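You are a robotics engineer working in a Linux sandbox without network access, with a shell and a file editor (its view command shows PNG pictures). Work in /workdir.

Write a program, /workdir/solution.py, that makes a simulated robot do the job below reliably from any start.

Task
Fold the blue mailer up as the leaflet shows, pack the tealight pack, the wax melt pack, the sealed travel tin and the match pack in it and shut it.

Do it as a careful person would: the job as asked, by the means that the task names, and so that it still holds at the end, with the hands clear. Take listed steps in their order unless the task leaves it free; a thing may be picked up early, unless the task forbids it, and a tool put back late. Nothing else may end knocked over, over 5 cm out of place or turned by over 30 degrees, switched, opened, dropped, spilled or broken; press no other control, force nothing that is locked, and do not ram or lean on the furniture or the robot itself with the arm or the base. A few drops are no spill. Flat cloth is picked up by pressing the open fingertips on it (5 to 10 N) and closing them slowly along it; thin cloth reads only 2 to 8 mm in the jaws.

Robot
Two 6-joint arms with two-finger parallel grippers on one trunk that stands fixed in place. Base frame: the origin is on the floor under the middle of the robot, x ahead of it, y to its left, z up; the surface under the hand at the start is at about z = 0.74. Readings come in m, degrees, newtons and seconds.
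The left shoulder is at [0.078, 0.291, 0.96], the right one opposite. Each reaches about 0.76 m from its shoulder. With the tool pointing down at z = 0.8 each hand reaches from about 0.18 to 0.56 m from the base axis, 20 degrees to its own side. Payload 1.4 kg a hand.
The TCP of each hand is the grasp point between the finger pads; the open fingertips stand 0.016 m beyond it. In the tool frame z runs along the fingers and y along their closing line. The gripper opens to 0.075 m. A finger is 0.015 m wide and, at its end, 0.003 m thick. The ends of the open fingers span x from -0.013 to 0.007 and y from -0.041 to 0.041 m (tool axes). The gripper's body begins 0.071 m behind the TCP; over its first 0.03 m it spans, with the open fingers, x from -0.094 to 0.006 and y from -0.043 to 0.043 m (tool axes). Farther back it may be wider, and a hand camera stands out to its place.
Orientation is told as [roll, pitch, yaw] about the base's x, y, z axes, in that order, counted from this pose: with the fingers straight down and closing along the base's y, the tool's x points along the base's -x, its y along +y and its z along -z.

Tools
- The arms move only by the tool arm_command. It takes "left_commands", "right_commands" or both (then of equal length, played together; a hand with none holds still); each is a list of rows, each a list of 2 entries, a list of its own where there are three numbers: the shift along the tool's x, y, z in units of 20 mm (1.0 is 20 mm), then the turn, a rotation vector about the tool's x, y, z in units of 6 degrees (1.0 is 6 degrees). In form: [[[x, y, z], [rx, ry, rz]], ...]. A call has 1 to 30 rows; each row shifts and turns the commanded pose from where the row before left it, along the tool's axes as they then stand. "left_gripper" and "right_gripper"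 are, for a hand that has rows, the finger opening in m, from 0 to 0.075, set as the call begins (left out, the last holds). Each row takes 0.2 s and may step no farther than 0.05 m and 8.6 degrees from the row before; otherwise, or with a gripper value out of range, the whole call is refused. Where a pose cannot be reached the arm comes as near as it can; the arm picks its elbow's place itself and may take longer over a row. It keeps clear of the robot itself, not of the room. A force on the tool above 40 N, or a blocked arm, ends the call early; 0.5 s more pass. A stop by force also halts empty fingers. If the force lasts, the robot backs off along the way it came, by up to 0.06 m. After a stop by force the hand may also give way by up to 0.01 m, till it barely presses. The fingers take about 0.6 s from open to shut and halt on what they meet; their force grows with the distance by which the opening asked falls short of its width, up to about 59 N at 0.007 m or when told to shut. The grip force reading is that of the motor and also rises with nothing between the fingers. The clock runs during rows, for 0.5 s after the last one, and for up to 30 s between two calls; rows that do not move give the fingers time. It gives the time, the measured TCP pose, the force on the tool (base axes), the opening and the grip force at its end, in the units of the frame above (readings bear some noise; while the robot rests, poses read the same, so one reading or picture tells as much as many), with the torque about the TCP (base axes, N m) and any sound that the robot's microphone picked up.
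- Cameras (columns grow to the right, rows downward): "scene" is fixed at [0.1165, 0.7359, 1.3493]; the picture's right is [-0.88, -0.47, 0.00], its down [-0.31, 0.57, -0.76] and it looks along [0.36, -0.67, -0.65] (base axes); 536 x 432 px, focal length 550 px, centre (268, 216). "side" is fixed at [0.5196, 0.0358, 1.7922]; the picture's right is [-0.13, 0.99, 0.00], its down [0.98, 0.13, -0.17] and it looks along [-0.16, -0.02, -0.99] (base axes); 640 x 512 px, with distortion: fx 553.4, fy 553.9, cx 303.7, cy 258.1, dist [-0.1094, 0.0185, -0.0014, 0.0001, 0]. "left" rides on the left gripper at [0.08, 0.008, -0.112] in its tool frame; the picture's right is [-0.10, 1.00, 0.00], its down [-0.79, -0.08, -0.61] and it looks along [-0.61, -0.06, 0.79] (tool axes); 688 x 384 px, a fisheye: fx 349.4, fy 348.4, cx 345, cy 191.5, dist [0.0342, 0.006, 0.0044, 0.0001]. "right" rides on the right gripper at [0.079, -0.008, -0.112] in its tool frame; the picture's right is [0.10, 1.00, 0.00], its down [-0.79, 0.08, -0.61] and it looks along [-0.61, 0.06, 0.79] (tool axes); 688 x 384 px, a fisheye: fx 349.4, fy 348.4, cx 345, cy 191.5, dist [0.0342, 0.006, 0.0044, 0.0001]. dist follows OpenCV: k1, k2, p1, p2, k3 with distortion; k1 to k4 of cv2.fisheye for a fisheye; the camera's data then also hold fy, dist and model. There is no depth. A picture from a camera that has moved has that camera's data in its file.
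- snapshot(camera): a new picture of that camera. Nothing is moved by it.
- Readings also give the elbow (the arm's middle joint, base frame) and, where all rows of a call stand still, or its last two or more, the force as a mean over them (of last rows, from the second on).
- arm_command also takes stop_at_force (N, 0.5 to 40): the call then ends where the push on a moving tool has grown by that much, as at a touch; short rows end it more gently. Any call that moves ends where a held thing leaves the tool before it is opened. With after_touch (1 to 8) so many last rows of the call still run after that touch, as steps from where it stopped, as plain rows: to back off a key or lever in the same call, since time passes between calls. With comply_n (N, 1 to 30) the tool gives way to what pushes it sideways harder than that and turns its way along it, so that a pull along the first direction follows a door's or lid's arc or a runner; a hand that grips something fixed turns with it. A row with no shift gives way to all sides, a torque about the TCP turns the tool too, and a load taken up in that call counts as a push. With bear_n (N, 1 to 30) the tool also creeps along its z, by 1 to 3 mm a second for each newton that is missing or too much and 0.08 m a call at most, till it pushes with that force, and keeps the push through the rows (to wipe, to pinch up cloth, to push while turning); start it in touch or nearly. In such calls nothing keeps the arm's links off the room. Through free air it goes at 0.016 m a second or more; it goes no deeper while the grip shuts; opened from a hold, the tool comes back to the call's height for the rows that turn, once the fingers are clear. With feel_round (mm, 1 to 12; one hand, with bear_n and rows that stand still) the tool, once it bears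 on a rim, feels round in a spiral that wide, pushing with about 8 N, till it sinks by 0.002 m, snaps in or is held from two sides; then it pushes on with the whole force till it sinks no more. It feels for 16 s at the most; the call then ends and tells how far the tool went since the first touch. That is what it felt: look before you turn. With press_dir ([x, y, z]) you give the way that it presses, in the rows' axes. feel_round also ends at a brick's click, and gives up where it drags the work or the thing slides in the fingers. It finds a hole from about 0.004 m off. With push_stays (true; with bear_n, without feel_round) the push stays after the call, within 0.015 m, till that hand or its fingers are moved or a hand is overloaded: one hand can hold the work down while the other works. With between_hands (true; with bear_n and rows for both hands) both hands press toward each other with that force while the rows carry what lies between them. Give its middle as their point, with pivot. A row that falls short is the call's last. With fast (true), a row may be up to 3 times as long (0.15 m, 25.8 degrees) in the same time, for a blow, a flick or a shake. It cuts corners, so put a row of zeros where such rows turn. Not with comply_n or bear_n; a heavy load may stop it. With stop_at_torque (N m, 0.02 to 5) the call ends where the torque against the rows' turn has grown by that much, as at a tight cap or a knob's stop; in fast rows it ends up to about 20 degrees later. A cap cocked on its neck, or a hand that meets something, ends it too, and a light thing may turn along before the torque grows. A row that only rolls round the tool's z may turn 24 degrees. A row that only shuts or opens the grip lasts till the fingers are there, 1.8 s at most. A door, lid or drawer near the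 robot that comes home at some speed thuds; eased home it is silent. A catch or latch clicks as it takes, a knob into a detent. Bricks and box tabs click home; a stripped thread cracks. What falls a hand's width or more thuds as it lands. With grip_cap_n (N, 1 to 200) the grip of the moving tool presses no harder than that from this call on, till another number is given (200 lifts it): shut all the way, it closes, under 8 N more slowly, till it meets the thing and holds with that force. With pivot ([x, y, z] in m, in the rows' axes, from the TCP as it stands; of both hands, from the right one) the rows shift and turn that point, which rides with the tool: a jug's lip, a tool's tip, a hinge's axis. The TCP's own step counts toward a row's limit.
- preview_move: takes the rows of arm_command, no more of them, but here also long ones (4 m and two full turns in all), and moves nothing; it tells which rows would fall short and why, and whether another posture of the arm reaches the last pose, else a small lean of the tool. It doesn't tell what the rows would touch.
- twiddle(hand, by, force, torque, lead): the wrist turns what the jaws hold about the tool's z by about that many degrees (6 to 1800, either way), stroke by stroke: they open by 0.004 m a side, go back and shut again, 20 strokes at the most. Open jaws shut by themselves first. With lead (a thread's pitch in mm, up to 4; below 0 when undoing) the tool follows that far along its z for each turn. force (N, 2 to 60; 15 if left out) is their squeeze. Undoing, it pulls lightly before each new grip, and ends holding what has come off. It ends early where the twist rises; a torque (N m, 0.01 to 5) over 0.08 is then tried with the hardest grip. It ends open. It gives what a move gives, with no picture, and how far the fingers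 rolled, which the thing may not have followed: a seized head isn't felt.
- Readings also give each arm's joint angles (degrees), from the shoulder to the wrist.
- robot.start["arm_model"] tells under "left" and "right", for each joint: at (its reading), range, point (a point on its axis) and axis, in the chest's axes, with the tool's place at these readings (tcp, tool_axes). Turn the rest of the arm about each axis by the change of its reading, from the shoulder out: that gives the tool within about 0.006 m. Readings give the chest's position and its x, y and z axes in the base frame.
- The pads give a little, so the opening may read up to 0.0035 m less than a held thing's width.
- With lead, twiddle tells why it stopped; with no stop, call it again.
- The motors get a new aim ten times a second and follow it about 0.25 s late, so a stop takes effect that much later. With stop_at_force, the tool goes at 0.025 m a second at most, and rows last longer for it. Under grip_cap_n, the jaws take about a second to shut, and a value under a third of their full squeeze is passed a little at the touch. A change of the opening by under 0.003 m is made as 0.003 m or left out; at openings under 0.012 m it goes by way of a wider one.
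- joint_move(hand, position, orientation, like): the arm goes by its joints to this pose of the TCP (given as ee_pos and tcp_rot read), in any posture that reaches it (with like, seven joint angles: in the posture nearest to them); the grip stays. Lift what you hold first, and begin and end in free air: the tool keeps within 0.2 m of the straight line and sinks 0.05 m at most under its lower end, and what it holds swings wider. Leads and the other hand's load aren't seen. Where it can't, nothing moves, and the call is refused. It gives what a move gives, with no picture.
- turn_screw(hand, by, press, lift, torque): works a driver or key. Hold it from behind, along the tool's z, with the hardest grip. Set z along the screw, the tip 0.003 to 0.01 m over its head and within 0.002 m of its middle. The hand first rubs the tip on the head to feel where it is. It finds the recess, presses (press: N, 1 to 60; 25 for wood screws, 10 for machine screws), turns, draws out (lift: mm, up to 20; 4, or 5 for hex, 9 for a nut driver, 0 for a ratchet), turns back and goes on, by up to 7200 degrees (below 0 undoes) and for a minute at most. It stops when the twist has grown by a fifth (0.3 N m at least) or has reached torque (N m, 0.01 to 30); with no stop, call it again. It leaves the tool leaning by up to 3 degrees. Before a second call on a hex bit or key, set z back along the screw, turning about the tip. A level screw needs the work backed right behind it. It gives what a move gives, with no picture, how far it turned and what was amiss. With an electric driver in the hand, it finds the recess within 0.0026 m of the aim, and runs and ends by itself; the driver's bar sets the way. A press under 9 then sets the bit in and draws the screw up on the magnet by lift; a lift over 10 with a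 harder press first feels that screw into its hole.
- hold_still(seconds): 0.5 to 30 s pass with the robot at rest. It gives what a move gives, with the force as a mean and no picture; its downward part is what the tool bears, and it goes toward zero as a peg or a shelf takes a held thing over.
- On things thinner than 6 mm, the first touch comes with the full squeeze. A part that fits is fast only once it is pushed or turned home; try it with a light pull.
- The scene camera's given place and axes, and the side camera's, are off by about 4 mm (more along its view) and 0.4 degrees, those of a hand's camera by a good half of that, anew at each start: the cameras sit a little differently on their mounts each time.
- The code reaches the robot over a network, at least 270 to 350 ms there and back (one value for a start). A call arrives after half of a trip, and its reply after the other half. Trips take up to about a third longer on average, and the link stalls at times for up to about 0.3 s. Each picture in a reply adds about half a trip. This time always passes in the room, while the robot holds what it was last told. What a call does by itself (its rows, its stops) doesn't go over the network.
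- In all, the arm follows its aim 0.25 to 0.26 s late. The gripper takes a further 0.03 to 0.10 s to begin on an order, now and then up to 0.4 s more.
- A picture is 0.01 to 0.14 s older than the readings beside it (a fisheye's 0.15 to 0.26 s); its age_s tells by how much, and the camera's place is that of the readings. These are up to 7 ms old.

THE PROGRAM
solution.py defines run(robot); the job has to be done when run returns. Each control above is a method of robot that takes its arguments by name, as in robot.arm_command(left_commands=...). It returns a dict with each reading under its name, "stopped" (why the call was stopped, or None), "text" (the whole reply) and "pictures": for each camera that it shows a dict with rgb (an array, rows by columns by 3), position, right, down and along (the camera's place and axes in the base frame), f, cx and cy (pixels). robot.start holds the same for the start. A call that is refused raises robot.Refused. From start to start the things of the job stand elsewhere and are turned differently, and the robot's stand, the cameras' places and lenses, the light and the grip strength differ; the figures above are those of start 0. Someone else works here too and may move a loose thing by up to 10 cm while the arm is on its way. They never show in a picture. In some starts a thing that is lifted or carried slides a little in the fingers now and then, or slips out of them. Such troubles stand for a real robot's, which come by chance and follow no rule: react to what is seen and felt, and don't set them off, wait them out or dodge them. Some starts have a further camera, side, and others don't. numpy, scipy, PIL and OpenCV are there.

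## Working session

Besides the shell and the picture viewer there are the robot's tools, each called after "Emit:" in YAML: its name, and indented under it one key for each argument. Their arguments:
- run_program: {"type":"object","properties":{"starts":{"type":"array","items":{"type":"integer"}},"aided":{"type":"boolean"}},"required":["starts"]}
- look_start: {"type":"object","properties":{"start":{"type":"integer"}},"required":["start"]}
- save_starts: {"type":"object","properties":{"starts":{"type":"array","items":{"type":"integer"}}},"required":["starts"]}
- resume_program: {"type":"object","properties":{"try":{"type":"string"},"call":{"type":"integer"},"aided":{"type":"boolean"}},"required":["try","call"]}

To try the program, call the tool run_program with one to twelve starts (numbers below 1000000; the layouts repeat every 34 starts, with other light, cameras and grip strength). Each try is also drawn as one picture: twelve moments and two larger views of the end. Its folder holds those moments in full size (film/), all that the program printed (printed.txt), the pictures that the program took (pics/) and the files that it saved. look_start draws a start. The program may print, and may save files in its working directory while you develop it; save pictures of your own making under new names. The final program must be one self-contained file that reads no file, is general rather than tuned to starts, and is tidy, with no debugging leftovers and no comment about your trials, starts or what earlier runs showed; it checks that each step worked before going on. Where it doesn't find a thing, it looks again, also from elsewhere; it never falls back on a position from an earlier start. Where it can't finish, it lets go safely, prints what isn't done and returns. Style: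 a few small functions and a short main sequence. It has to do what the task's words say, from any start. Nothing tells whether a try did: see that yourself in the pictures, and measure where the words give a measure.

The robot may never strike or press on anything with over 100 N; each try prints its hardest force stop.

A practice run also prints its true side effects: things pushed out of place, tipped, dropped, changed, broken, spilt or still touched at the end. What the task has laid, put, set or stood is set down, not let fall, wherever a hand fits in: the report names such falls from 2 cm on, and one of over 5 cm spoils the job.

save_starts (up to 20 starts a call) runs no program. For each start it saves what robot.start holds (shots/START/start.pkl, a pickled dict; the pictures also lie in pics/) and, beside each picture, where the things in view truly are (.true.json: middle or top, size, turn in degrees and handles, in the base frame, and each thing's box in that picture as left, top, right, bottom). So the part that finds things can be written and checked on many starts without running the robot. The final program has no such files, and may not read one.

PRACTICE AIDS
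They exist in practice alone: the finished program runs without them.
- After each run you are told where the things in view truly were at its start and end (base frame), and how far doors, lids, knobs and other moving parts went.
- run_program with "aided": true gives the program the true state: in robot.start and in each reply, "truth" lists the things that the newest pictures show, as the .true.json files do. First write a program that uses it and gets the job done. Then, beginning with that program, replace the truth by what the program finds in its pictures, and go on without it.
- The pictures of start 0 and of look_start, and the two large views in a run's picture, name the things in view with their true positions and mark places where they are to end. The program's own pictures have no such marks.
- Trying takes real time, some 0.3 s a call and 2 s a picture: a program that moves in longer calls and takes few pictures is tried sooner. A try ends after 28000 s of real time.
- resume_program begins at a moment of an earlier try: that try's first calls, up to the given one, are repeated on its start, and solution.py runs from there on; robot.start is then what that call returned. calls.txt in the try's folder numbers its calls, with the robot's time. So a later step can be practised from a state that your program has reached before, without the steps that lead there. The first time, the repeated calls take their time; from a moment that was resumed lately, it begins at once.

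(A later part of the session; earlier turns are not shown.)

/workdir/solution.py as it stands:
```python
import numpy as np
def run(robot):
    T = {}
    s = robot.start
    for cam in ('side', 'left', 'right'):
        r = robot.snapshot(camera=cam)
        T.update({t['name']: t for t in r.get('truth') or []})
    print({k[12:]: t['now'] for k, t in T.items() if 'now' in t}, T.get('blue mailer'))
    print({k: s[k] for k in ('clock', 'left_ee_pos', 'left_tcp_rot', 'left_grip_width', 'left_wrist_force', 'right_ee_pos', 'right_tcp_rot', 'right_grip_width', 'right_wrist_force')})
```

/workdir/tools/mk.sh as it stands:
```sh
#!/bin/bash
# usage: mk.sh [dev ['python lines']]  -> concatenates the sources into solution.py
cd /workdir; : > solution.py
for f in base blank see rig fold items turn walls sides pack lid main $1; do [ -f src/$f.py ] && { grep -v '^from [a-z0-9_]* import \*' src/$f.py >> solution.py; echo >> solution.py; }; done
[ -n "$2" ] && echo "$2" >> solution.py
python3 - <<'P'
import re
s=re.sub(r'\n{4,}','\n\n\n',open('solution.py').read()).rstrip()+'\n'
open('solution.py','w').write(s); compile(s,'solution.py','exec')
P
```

Emit:
resume_program:
  try: "095_start128"
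  call: 259
  aided: true

```text
start 128: the program ran to its end; ended at 485 s after 3 calls; force stops 0; side effects: sampler box front is still touched; sampler box right inner is still touched; picture: runs/097_start128/film.png
truly, at the start (base frame, m): blue mailer middle [0.469, -0.128, 0.741], turned -142.0 degrees; tealight pack middle [0.427, 0.141, 0.749], turned -77.0 degrees; blue mailer inside top [0.471, -0.131, 0.743], turned -142.0 degrees; wax melt pack middle [0.62, 0.143, 0.749], turned -128.0 degrees; sealed travel tin middle [0.395, -0.505, 0.75], turned -86.0 degrees; match pack middle [0.541, -0.435, 0.748], turned -177.0 degrees; blue mailer right inner wall middle [0.321, -0.242, 0.741], turned to 0.0 degrees (shut 90.0, open 0.0); blue mailer right wall top middle [0.346, -0.223, 0.741], turned to 0.0 degrees (shut 90.0, open 0.0); blue mailer right back ear middle [0.43, -0.267, 0.741], turned to 0.0 degrees (shut 90.0, open 0.0); blue mailer right outer wall middle [0.372, -0.203, 0.741], turned to -0.0 degrees (shut 90.0, open 0.0); blue mailer right lid wing middle [0.494, -0.33, 0.741], turned to 0.0 degrees (shut 90.0, open 0.0); blue mailer right front ear middle [0.324, -0.13, 0.741], turned to -0.0 degrees (shut 90.0, open 0.0); blue mailer back wall middle [0.523, -0.198, 0.741], turned to -0.0 degrees (shut 90.0, open 0.0); blue mailer lid middle [0.575, -0.266, 0.741], turned to -0.0 degrees (shut 90.0, open 0.0); blue mailer front wall middle [0.415, -0.059, 0.741], turned to 0.0 degrees (shut 90.0, open 0.0); blue mailer tuck flap middle [0.626, -0.332, 0.741], turned to -0.0 degrees (shut 90.0, open 0.0)
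truly, at the end (base frame, m): blue mailer middle [0.426, 0.006, 0.741], turned -90.0 degrees; tealight pack middle [0.315, 0.303, 0.749], turned 0.0 degrees; wax melt pack middle [0.429, 0.305, 0.749], turned -179.0 degrees; sealed travel tin middle [0.395, -0.505, 0.75], turned -86.0 degrees; match pack middle [0.541, -0.435, 0.748], turned -177.0 degrees; blue mailer right inner wall middle [0.426, -0.061, 0.781], turned to 66.9 degrees (shut 90.0, open 0.0); blue mailer right front ear middle [0.394, -0.081, 0.769], turned to 96.1 degrees (shut 90.0, open 0.0); blue mailer right outer wall middle [0.426, -0.087, 0.771], turned to 89.8 degrees (shut 90.0, open 0.0); blue mailer right wall top middle [0.426, -0.084, 0.801], turned to 69.2 degrees (shut 90.0, open 0.0); blue mailer left front ear middle [0.393, 0.093, 0.769], turned to 96.2 degrees (shut 90.0, open 0.0); blue mailer front wall middle [0.367, 0.006, 0.77], turned to 91.4 degrees (shut 90.0, open 0.0); blue mailer right back ear middle [0.46, -0.08, 0.77], turned to 98.7 degrees (shut 90.0, open 0.0); blue mailer left back ear middle [0.46, 0.092, 0.77], turned to 98.5 degrees (shut 90.0, open 0.0); blue mailer left outer wall middle [0.426, 0.129, 0.742], turned to 0.8 degrees (shut 90.0, open 0.0); blue mailer back wall middle [0.486, 0.006, 0.771], turned to 87.8 degrees (shut 90.0, open 0.0); blue mailer right lid wing middle [0.488, -0.097, 0.858], turned to 1.4 degrees (shut 90.0, open 0.0)
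truly, parts that move: blue mailer right inner wall turns from 90 (shut) to 0 (open) degrees: 0 at the start, 0 to 67 on the way, 66.9 at the end; blue mailer right wall top turns from 90 (shut) to 0 (open) degrees: 0 at the start, 0 to 69.2 on the way, 69.2 at the end; blue mailer right back ear turns from 90 (shut) to 0 (open) degrees: 0 at the start, -45.1 to 172 on the way, 98.7 at the end; blue mailer right outer wall turns from 90 (shut) to 0 (open) degrees: -0 at the start, -0 to 90.6 on the way, 89.8 at the end; blue mailer right lid wing turns from 90 (shut) to 0 (open) degrees: 0 at the start, 0 to 3.8 on the way, 1.4 at the end; blue mailer right front ear turns from 90 (shut) to 0 (open) degrees: -0 at the start, -25.5 to 167.1 on the way, 96.1 at the end; blue mailer back wall turns from 90 (shut) to 0 (open) degrees: -0 at the start, -0 to 151.1 on the way, 87.8 at the end; blue mailer lid turns from 90 (shut) to 0 (open) degrees: -0 at the start, -15.6 to 43.9 on the way, 0.5 at the end
{'right inner wall': 66.9, 'right front ear': 96.1, 'right outer wall': 89.8, 'right wall top': 69.2, 'left front ear': 96.2, 'front wall': 91.4, 'right back ear': 98.7, 'left back ear': 98.5, 'left outer wall': 0.8, 'back wall': 87.8} {'name': 'blue mailer', 'centre': [0.426, 0.006, 0.741], 'size': [0.186, 0.118, 0.003], 'yaw': -90.0, 'tilt': 0, 'foot_top_z': [0.74, 0.743]}
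{'clock': 483.5, 'left_ee_pos': [0.3659, 0.0509, 0.7831], 'left_tcp_rot': [1.9, -29.1, -92.8], 'left_grip_width': 0.0022, 'left_wrist_force': [1.5, 3.1, 18.8], 'right_ee_pos': [0.4079, -0.0654, 0.7848], 'right_tcp_rot': [0.6, -27.0, 2.0], 'right_grip_width': 0.0465, 'right_wrist_force': [-3.7, -3.3, 3.2]}
```

```bash
cd /workdir && tools/mk.sh && cmp solution.py old/solution_095.py && echo same && wc -l solution.py && grep -n -i -E "DEV|truth|pickle|open\(" solution.py | head; cat src/sides.py
```

```text
same
1960 solution.py
from walls import *

GRASP = (-50, -58, 25), aim(-90, -30, 0)


def stand_by(job, side):
    s = 1 if side == job.worker else -1
    job.rig.move(**{side: job.spot((170 * s, -40, 110), aim(60 * s, 30 * s, 0))}, **TRAVEL)


def hand_over(job, worker):
    """Sets one hand to work, while the other holds the mailer down by its front wall."""
    if job.holding and job.worker == worker:
        return
    if job.holding:
        job.let_go(70, grip=40)
    job.sides(worker)
    stand_by(job, worker)
    job.pinch(*GRASP)
    job.bear(10)


def back_ear_arc(job, knots, leans):
    return Arc(job, 'bear', (134, 74, -5), lambda a: aim(*(np.interp(a, knots, lean) for lean in leans)), back=np.clip(job.angle('back'), 74, 86))


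def fetch_back_ear(job):
    """Brings a back ear round to the front, with the hand laid low so that it keeps off the lid's wing."""
    arc = back_ear_arc(job, (-50, 10, 80), ((0, -10, -15), (53, 54, 54), (-20, -24, -30)))
    job.work([arc.spot(-50, shift=shift) for shift in ((45, 14, 35), (0, 10, 0))], grip=0, **TRAVEL)
    job.sweep(arc, -50, 108, 1.2, stride=60)
    job.work([arc.spot(a) for a in (80, 50)] + [arc.spot(35, shift=(55, 0, 45))])


def fold_ear(job, ear):
    if ear == 'fear':
        arc, start, end, wide = Arc(job, ear, (132, -72, -5), aim(90, 32, 0)), np.clip(job.angle(ear) - 16, -40, -25), 158, 25
    else:
        fetch_back_ear(job)
        arc, start, end, wide = back_ear_arc(job, (35, 70, 110), ((105, 100, 92), (43, 38, 35), (-30, -28, -20))), 28, 170, 0
    job.work([arc.spot(start, shift=(50, -wide, 45)), arc.spot(start)], grip=0, **TRAVEL)
    job.sweep(arc, start, 145, 1.2, stride=62)
    job.work([arc.spot(end, 2.5)], step=0.008)
    job.rig.pause(2.5)
    job.work([arc.spot(a) for a in (120, 90, 60)] + [arc.spot(60, shift=(45, 0, 50))], step=0.02)
    job.expect(42, **{ear: 85})
    job.doubt(6 if ear == 'bear' else 0, 'back')
    job.look()


def fold_ears(job):
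    face_robot(job)
    for worker in (job.worker, job.helper):
        for ear, least in (('bear', 85), ('fear', 65)):
            for _ in range(2):
                if job.belief.angles()[ear + worker] < least:
                    hand_over(job, worker)
                    fold_ear(job, ear)
            if job.belief.angles()[ear + worker] < least - 10:
                raise Failed('an ear does not stay in')


def by_wing(job, point, pad, push=0.0):
    return job.spot(point, turn(X, -10) @ aim(92, 56, 0), pad, -push * Y)


def right_back(job):
    """Stands the back wall upright, with a finger behind the lid's wing."""
    astride = job.on_panel('wing', (98, 165, 0))[1] + 35
    upright = job.on_panel('wing', (98, 140, -1), back=92)[1]
    job.work([by_wing(job, (x, astride, 80), -37.5) for x in (150, 98)], grip=75, **TRAVEL)
    job.work([by_wing(job, (98, 78, 80), -37.5), by_wing(job, (98, upright, 80), -37.5, 1.5)], step=0.008, wait=4)
    job.work([by_wing(job, (x, 85, 80), -37.5) for x in (98, 160)], step=0.015)
    job.expect(4, back=86)
    job.doubt(4, 'lid')
    job.look()


def ease_wing(job):
    """Pushes the lid back by its wing till that is out of the side flap's way."""
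    spare = 3 * job.rig.mishaps
    for y in (64, 76) if job.latched else (58,):
        if job.on_panel('wing', (108, 171, 2.5))[1] < 55 + spare:
            job.work([by_wing(job, (x, front, 112), 37.5) for x, front in ((165, 25), (108, 25), (108, 45))], grip=75, step=0.015)
            job.work([by_wing(job, (108, y + spare, 112), 37.5)], step=0.005, wait=3)
            job.work([by_wing(job, (x, 25, 112), 37.5) for x in (108, 165)], step=0.015)
            job.expect(3, back=89 if job.latched else 88)
            job.doubt(6 * len(job.latched), 'lid')
            job.look()


def side_spot(job, x, z, lean, pad=0, force=(0, 0)):
    return job.spot((x, -15, z), aim(0, lean, np.interp(lean, (0, 30, 45), (-28, -25, 0))), pad, (force[0], 0, force[1]))


def roll_side(job):
    """Lifts a side flap from below, and rolls it over the ears between the open jaws."""
    def under(outer, roll, reach, lean, pad, force):
        return side_spot(job, *job.on_panel('inner', (reach, 0, -2), outer=outer, top=roll, inner=roll)[::2], lean, pad, force)
    job.work([side_spot(job, 265, 50, 45)], grip=0, **TRAVEL)
    job.heel(12)
    job.rig.move(**{job.worker: [side_spot(job, x, 10, 45) for x in (240, 185)]})
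    job.bear(16)
    job.work([under(20, 4, 192, 45, 0, (-2, 1.5)), under(40, 7, 192, 45, 0, (-2, 1.5))], step=0.015)
    job.expect(8, outer=40, top=8, inner=7)
    job.look(0.005)
    if job.angle('outer') < 22:
        raise Failed('the finger is not under the side flap')
    stages = (55, 10, 194, 42, (-2, 1)), (80, 14, 194, 35, (-2, 0)), (90, 25, 192, 30, (-2, -1)), (90, 37, 190, 28, (-1, -2))
    way = [under(*stage, 23, force) for *stage, force in stages]
    job.work(way, grip=46, step=0.015)
    job.expect(8, outer=85, top=30, inner=30)
    if job.lag(way[-1]) > 24:
        raise Failed('a side flap does not roll over')


def raise_side(job):
    """Stands a side flap up again that has been rolled and has sprung back."""
    job.expect(8, top=42, inner=66)
    job.work([side_spot(job, 200, 90, 40, -31), side_spot(job, 160, 33, 40, -31)], grip=62, **TRAVEL)
    job.work([side_spot(job, *stage, -31, (-2, 0)) for stage in ((146, 32, 37), (124, 35, 33), (108, 42, 31), (96, 44, 30))], step=0.012)


def curl_side(job):
    """Takes the inner wall down inside the ears with one finger."""
    if apart(job.rig.hands[job.helper].true(), job.holding[0])[0] > 0.011:
        job.look(0.01)
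    job.work([side_spot(job, *stage, 23, (0, -3)) for stage in ((55, 63, 28), (53, 50, 15), (52, 38, 5), (52, 30, 0))], grip=46, step=0.008)
    job.expect(8, outer=90, top=68, inner=100)
    job.rolled.add(job.worker)


def latch_side(job):
    """Squeezes the double wall shut and pushes it down till its tabs click into the base. Tells whether they did."""
    clicks = job.rig.clicks
    job.work([side_spot(job, 79, 24, 0, 0, (0, -2))], grip=32, step=0.004)
    job.work([side_spot(job, 80, 14, 0, 0, (0, -4))], step=0.006)
    if job.lag(side_spot(job, 80, 14, 0)) > 20:
        raise Failed('the jaws do not get down over a side wall')
    job.work([side_spot(job, 88, 12, 0)], grip=0, wait=4)
    for opening, down in ((7, 18), (8, 18), (8, 22), (9, 22), (6, 26)):
        if job.rig.clicks < clicks + 2:
            job.work([side_spot(job, 90, 14, 0)], grip=14, wait=1)
            job.work([side_spot(job, 90, 14, 0)], grip=opening, wait=2)
            job.work([side_spot(job, 90, 12, 0, 0, (0, -down))], step=0.008, wait=1)
            job.work([side_spot(job, 90, 12, 0)], step=0.008)
    job.work([side_spot(job, 90, 12, 0)], grip=35, wait=2)
    job.work([side_spot(job, 90, 80, 0), side_spot(job, 120, 110, 10)])
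    return job.rig.clicks >= clicks + 2


def fold_sides(job):
    for worker in (job.worker, job.helper):
        if worker in job.latched:
            continue
        hand_over(job, worker)
        if not job.latched:
            carry(job, FACING)
            job.bear(10)
            job.look()
            right_back(job)
        if job.angle('outer') < 72 or job.angle('top') + job.angle('inner') < 150:
            ease_wing(job)
            raise_side(job) if worker in job.rolled else roll_side(job)
            curl_side(job)
        else:
            job.work([side_spot(job, 75, z, 0) for z in (90, 45)], grip=46, step=0.015)
        if not latch_side(job):
            raise Failed('a side wall does not click home')
        job.latched.add(worker)
        job.expect(1, outer=90, top=80, inner=99, fear=90, bear=90, front=90, back=89)
        job.look()
    if job.holding:
        carry(job, NEARER)
        job.let_go(70, grip=40)
        job.look()
```

```bash
cd /workdir && sed -n 240,345p runs/095_start128/calls.txt | cut -c1-170; ls runs/095_start128/pics | tail -60 | tr '\n' ' '; ls runs/097_start128/ runs/097_start128/pics
```

```text
240 450.1 s arm_command
241 450.4 s snapshot
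242 451.0 s snapshot
243 451.5 s snapshot
244 454.5 s arm_command
245 458.4 s arm_command
246 460.8 s arm_command
247 461.1 s snapshot
248 461.6 s snapshot
249 462.1 s snapshot
250 465.9 s arm_command
251 468.2 s arm_command
252 470.3 s arm_command
253 473.0 s arm_command
254 475.0 s arm_command
255 475.4 s snapshot
256 475.9 s snapshot
257 476.5 s snapshot
258 480.6 s arm_command
259 483.5 s arm_command
260 484.8 s arm_command
261 486.4 s arm_command
262 488.3 s arm_command
263 489.6 s arm_command
264 491.4 s arm_command
265 494.6 s arm_command
266 497.6 s arm_command
267 498.9 s arm_command
268 500.5 s arm_command
269 503.8 s arm_command
270 507.0 s arm_command
271 508.2 s arm_command
272 509.7 s arm_command
273 513.6 s arm_command
274 517.3 s arm_command
275 518.6 s arm_command
276 520.0 s arm_command
277 523.8 s arm_command
278 527.5 s arm_command
279 528.8 s arm_command
280 530.5 s arm_command
281 534.7 s arm_command
282 538.8 s arm_command
283 540.4 s arm_command
284 542.6 s arm_command
285 544.1 s arm_command
286 545.7 s arm_command
287 549.2 s arm_command
288 551.7 s arm_command
289 553.5 s arm_command
290 557.2 s arm_command
291 559.5 s arm_command
292 560.6 s joint_move
293 563.9 s arm_command
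294 565.0 s joint_move
295 565.3 s snapshot
296 565.8 s snapshot
297 566.3 s snapshot
298 566.8 s snapshot
299 571.3 s arm_command
300 574.7 s arm_command
301 575.0 s snapshot
302 575.5 s snapshot
303 576.0 s snapshot
304 579.0 s arm_command
305 580.7 s arm_command
306 582.5 s arm_command
307 584.6 s arm_command
308 586.4 s arm_command
309 586.8 s snapshot
310 587.3 s snapshot
311 587.8 s snapshot
312 591.1 s arm_command
313 594.4 s arm_command
314 596.9 s arm_command
315 597.2 s snapshot
316 597.8 s snapshot
317 598.4 s snapshot
318 601.9 s arm_command
319 604.2 s arm_command
320 606.5 s arm_command
321 606.8 s snapshot
322 607.3 s snapshot
323 607.8 s snapshot
324 612.5 s arm_command
325 615.4 s arm_command
326 618.5 s arm_command
327 619.8 s arm_command
328 621.6 s arm_command
329 623.4 s arm_command
330 624.7 s arm_command
331 626.4 s arm_command
332 629.9 s arm_command
333 632.9 s arm_command
334 634.2 s arm_command
335 635.6 s arm_command
336 639.1 s arm_command
337 642.2 s arm_command
338 643.4 s arm_command
339 645.0 s arm_command
340 648.8 s arm_command
341 652.5 s arm_command
342 653.8 s arm_command
343 660.1 s arm_command
344 663.9 s arm_command
345 667.6 s arm_command
401_scene.json 401_scene.png 402_side.json 402_side.png 405_left.json 405_left.png 406_right.json 406_right.png 407_scene.json 407_scene.png 413_left.json 413_left.png 414_right.json 414_right.png 415_scene.json 415_scene.png 419_left.json 419_left.png 420_right.json 420_right.png 421_scene.json 421_scene.png 425_left.json 425_left.png 426_right.json 426_right.png 427_scene.json 427_scene.png 468_left.json 468_left.png 469_right.json 469_right.png 470_scene.json 470_scene.png 471_side.json 471_side.png 474_left.json 474_left.png 475_right.json 475_right.png 476_scene.json 476_scene.png 482_left.json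 482_left.png 483_right.json 483_right.png 484_scene.json 484_scene.png 488_left.json 488_left.png 489_right.json 489_right.png 490_scene.json 490_scene.png 494_left.json 494_left.png 495_right.json 495_right.png 496_scene.json 496_scene.png runs/097_start128/:
calls.txt
film
film.png
pics
printed.txt
solution.py

runs/097_start128/pics:
303_side.json
303_side.png
304_left.json
304_left.png
305_right.json
305_right.png
```

```bash
cd /workdir && cat src/main.py && cat /tmp/probe.py | tail -30; cat /tmp/probe2.py | tail -40
```

```text
from lid import *

STEPS = survey, lay_out, raise_back, raise_front, fold_ears, fold_sides, pack_items, fold_flaps, shut_lid


def regain(job, before):
    """After a mishap: finds the mailer anew, with the folds in doubt that were being worked on."""
    job.expect(0.05, base=0)
    for name, angle in list(job.belief.angles().items())[1:]:
        job.belief.loosen(name, 25 if abs(angle - before[name]) > 4 and name[-1] not in job.latched else 3)
    job.doubt(0 if job.latched else 6, 'back', 'lid')
    job.look(0.015, ('left', 'right', *job.rig.fixed))


def attempt(job, step, tries=4):
    """Does a step, and begins it anew where it has failed."""
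    before = job.belief.angles()
    for k in range(tries):
        job.rig.mishaps = k
        try:
            if k and job.room:
                regain(job, before)
            return step(job)
        except (Failed, job.rig.robot.Refused):
            with suppress(Failed):
                put_back(job)
            job.withdraw()
            if k == tries - 1:
                raise


def run(robot):
    job = Job(Rig(robot))
    for k, step in enumerate(STEPS):
        try:
            attempt(job, step)
        except (Failed, robot.Refused) as why:
            print('Stopped: %s. Not done: %s.' % (why, ', '.join(s.__name__.replace('_', ' ') for s in STEPS[k:])))
            return
import numpy as np
def run(robot):
    T = {}
    s = robot.start
    for cam in ('side', 'left', 'right'):
        r = robot.snapshot(camera=cam)
        T.update({t['name']: t for t in r.get('truth') or []})
    print({k[12:]: t['now'] for k, t in T.items() if 'now' in t}, T.get('blue mailer'))
    print({k: s[k] for k in ('clock', 'left_ee_pos', 'left_tcp_rot', 'left_grip_width', 'left_wrist_force', 'right_ee_pos', 'right_tcp_rot', 'right_grip_width', 'right_wrist_force')})
import numpy as np
from scipy.spatial.transform import Rotation as Rot
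DOWN = np.diag([-1., 1, -1])
def P(p, r):
    T = np.eye(4); T[:3, :3] = Rot.from_euler('xyz', r, degrees=True).as_matrix() @ DOWN; T[:3, 3] = p; return T
def show(robot, s):
    T = {}
    for cam in ('side', 'scene'):
        r = robot.snapshot(camera=cam)
        T.update({t['name']: t for t in r.get('truth') or []})
    m = T['blue mailer']; a = np.radians(m['yaw']); R = np.array([[np.cos(a), np.sin(a)], [-np.sin(a), np.cos(a)]])
    print(m['centre'], m['yaw'], m['tilt'], [T.get('blue mailer ' + k, {}).get('now') for k in ('lid', 'tuck flap', 'left lid wing', 'right lid wing')],
          [(k[:3], (R @ np.subtract(t['centre'], m['centre'])[:2] * 1000).round().tolist()) for k, t in T.items() if k.endswith(('pack', 'tin'))], s['left_ee_pos'], s['left_finger_force'])
def run(robot):
    s = robot.start; A = P(s['left_ee_pos'], s['left_tcp_rot'])
    for B, n in ((P([0.3709, -0.0019, 0.855], [42.7, -29.2, -114.9]), N), (P([0.3657, -0.0023, 0.8483], [48.0, -27.5, -117.2]), N)):
        D = np.linalg.inv(A) @ B; w = np.degrees(Rot.from_matrix(D[:3, :3]).as_rotvec())
        s = robot.arm_command(left_commands=[[(D[:3, 3] / 0.02 / n).tolist(), (w / 6 / n).tolist()]] * n, left_gripper=0.04)
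        show(robot, s); A = B
N = 3
```

```bash
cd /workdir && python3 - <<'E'
from PIL import Image
ims=[Image.open('runs/097_start128/pics/%s.png'%n) for n in ('303_side','304_left','305_right')]
a=ims[0].crop((170,170,470,400)).resize((900,690),Image.LANCZOS)
W=Image.new('RGB',(1600,780))
W.paste(a,(0,0)); W.paste(ims[1],(905,0)); W.paste(ims[2],(905,390)); W.save('view/a.png')
E
```

```text
(no output)
```

View /workdir/view/a.png

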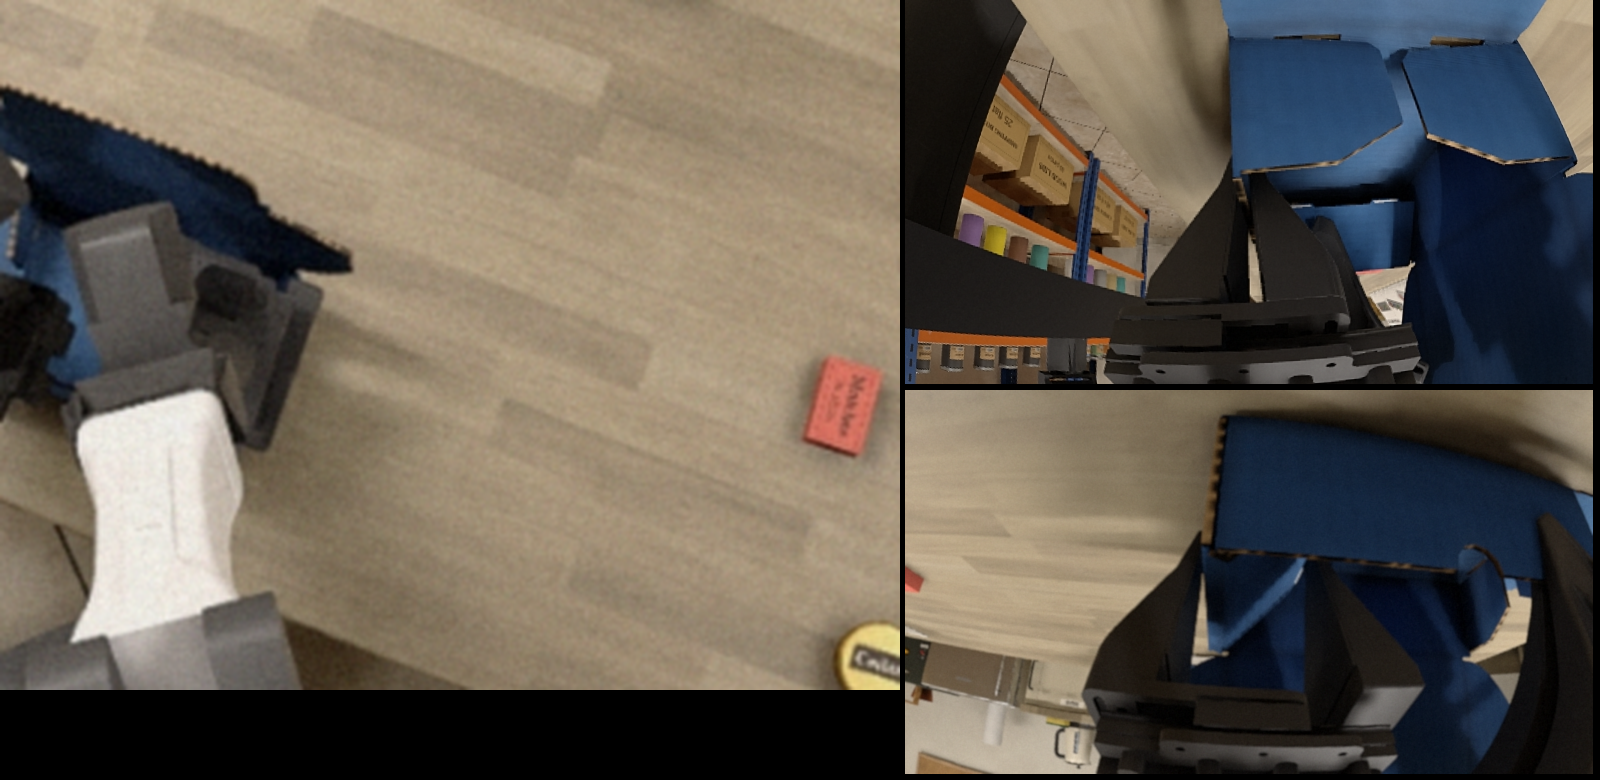

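```bash
cd /workdir && ls runs/095_start128/pics/*.png | xargs -n1 basename | tr '\n' ' ' | cut -c1-2500; cat runs/095_start128/printed.txt | tail -5; ls runs/095_start128 runs/095_start128/film; sed -n 345,520p runs/095_start128/calls.txt | grep -n -E "joint_move|snapshot" | awk '{print $1,$2,$4}' | tr '\n' ';' | cut -c1-1500
```

```text
000_left.png 000_right.png 000_scene.png 000_side.png 002_scene.png 003_side.png 004_left.png 005_right.png 008_left.png 010_left.png 013_left.png 015_left.png 019_right.png 022_right.png 024_right.png 027_right.png 029_right.png 032_right.png 036_left.png 037_right.png 039_left.png 040_right.png 043_left.png 045_left.png 048_left.png 050_left.png 062_left.png 067_left.png 078_left.png 084_left.png 085_right.png 086_scene.png 095_left.png 096_right.png 097_scene.png 099_left.png 100_right.png 101_scene.png 106_left.png 107_right.png 108_scene.png 111_left.png 112_right.png 113_scene.png 120_left.png 121_right.png 122_scene.png 124_left.png 125_right.png 126_scene.png 154_left.png 155_right.png 156_scene.png 165_left.png 166_right.png 167_scene.png 182_left.png 183_right.png 184_scene.png 187_left.png 188_right.png 189_scene.png 196_left.png 197_right.png 198_scene.png 201_left.png 202_right.png 203_scene.png 221_left.png 222_right.png 223_scene.png 232_left.png 233_right.png 234_scene.png 240_left.png 241_right.png 242_scene.png 258_left.png 259_right.png 260_scene.png 268_left.png 269_right.png 270_scene.png 273_left.png 274_right.png 275_scene.png 279_left.png 280_right.png 281_scene.png 287_left.png 288_right.png 289_scene.png 330_left.png 331_right.png 332_scene.png 333_side.png 336_left.png 337_right.png 338_scene.png 344_left.png 345_right.png 346_scene.png 350_left.png 351_right.png 352_scene.png 356_left.png 357_right.png 358_scene.png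 399_left.png 400_right.png 401_scene.png 402_side.png 405_left.png 406_right.png 407_scene.png 413_left.png 414_right.png 415_scene.png 419_left.png 420_right.png 421_scene.png 425_left.png 426_right.png 427_scene.png 468_left.png 469_right.png 470_scene.png 471_side.png 474_left.png 475_right.png 476_scene.png 482_left.png 483_right.png 484_scene.png 488_left.png 489_right.png 490_scene.png 494_left.png 495_right.png 496_scene.png 
Stopped: a side wall does not click home. Not done: fold sides, pack items, fold flaps, shut lid.
runs/095_start128:
calls.txt
film
film.png
pics
printed.txt
solution.py

runs/095_start128/film:
00_0s.png
01_70s.png
02_114s.png
03_203s.png
04_348s.png
05_452s.png
06_530s.png
07_608s.png
08_739s.png
09_857s.png
10_879s.png
11_981s.png
15:359 700.8 joint_move;17:361 705.2 joint_move;18:362 705.5 snapshot;19:363 706.0 snapshot;20:364 706.5 snapshot;21:365 707.0 snapshot;24:368 715.2 snapshot;25:369 715.7 snapshot;26:370 716.2 snapshot;32:376 727.3 snapshot;33:377 727.8 snapshot;34:378 728.3 snapshot;38:382 737.7 snapshot;39:383 738.1 snapshot;40:384 738.6 snapshot;44:388 747.1 snapshot;45:389 747.6 snapshot;46:390 748.1 snapshot;82:426 840.7 joint_move;84:428 845.1 joint_move;85:429 845.5 snapshot;86:430 846.0 snapshot;87:431 846.5 snapshot;88:432 847.0 snapshot;91:435 855.4 snapshot;92:436 855.9 snapshot;93:437 856.5 snapshot;99:443 867.3 snapshot;100:444 867.9 snapshot;101:445 868.4 snapshot;105:449 877.6 snapshot;106:450 878.1 snapshot;107:451 878.6 snapshot;111:455 887.1 snapshot;112:456 887.7 snapshot;113:457 888.1 snapshot;149:493 976.1 joint_move;151:495 980.5 joint_move;
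```

```bash
cd /workdir && python3 - <<'E'
from PIL import Image
n=['330_left','331_right','336_left','337_right','344_left','345_right']
W=Image.new('RGB',(1376+536,1152))
for k,s in enumerate(n): W.paste(Image.open('runs/095_start128/pics/%s.png'%s),(688*(k%2),384*(k//2)))
W.paste(Image.open('runs/095_start128/pics/332_scene.png').crop((200,100,468,316)).resize((536,432),Image.LANCZOS),(1376,0))
W.paste(Image.open('runs/095_start128/pics/333_side.png').crop((60,130,328,400)).resize((536,540),Image.LANCZOS),(1376,440))
W.save('view/a.png')
E
```

```text
(no output)
```

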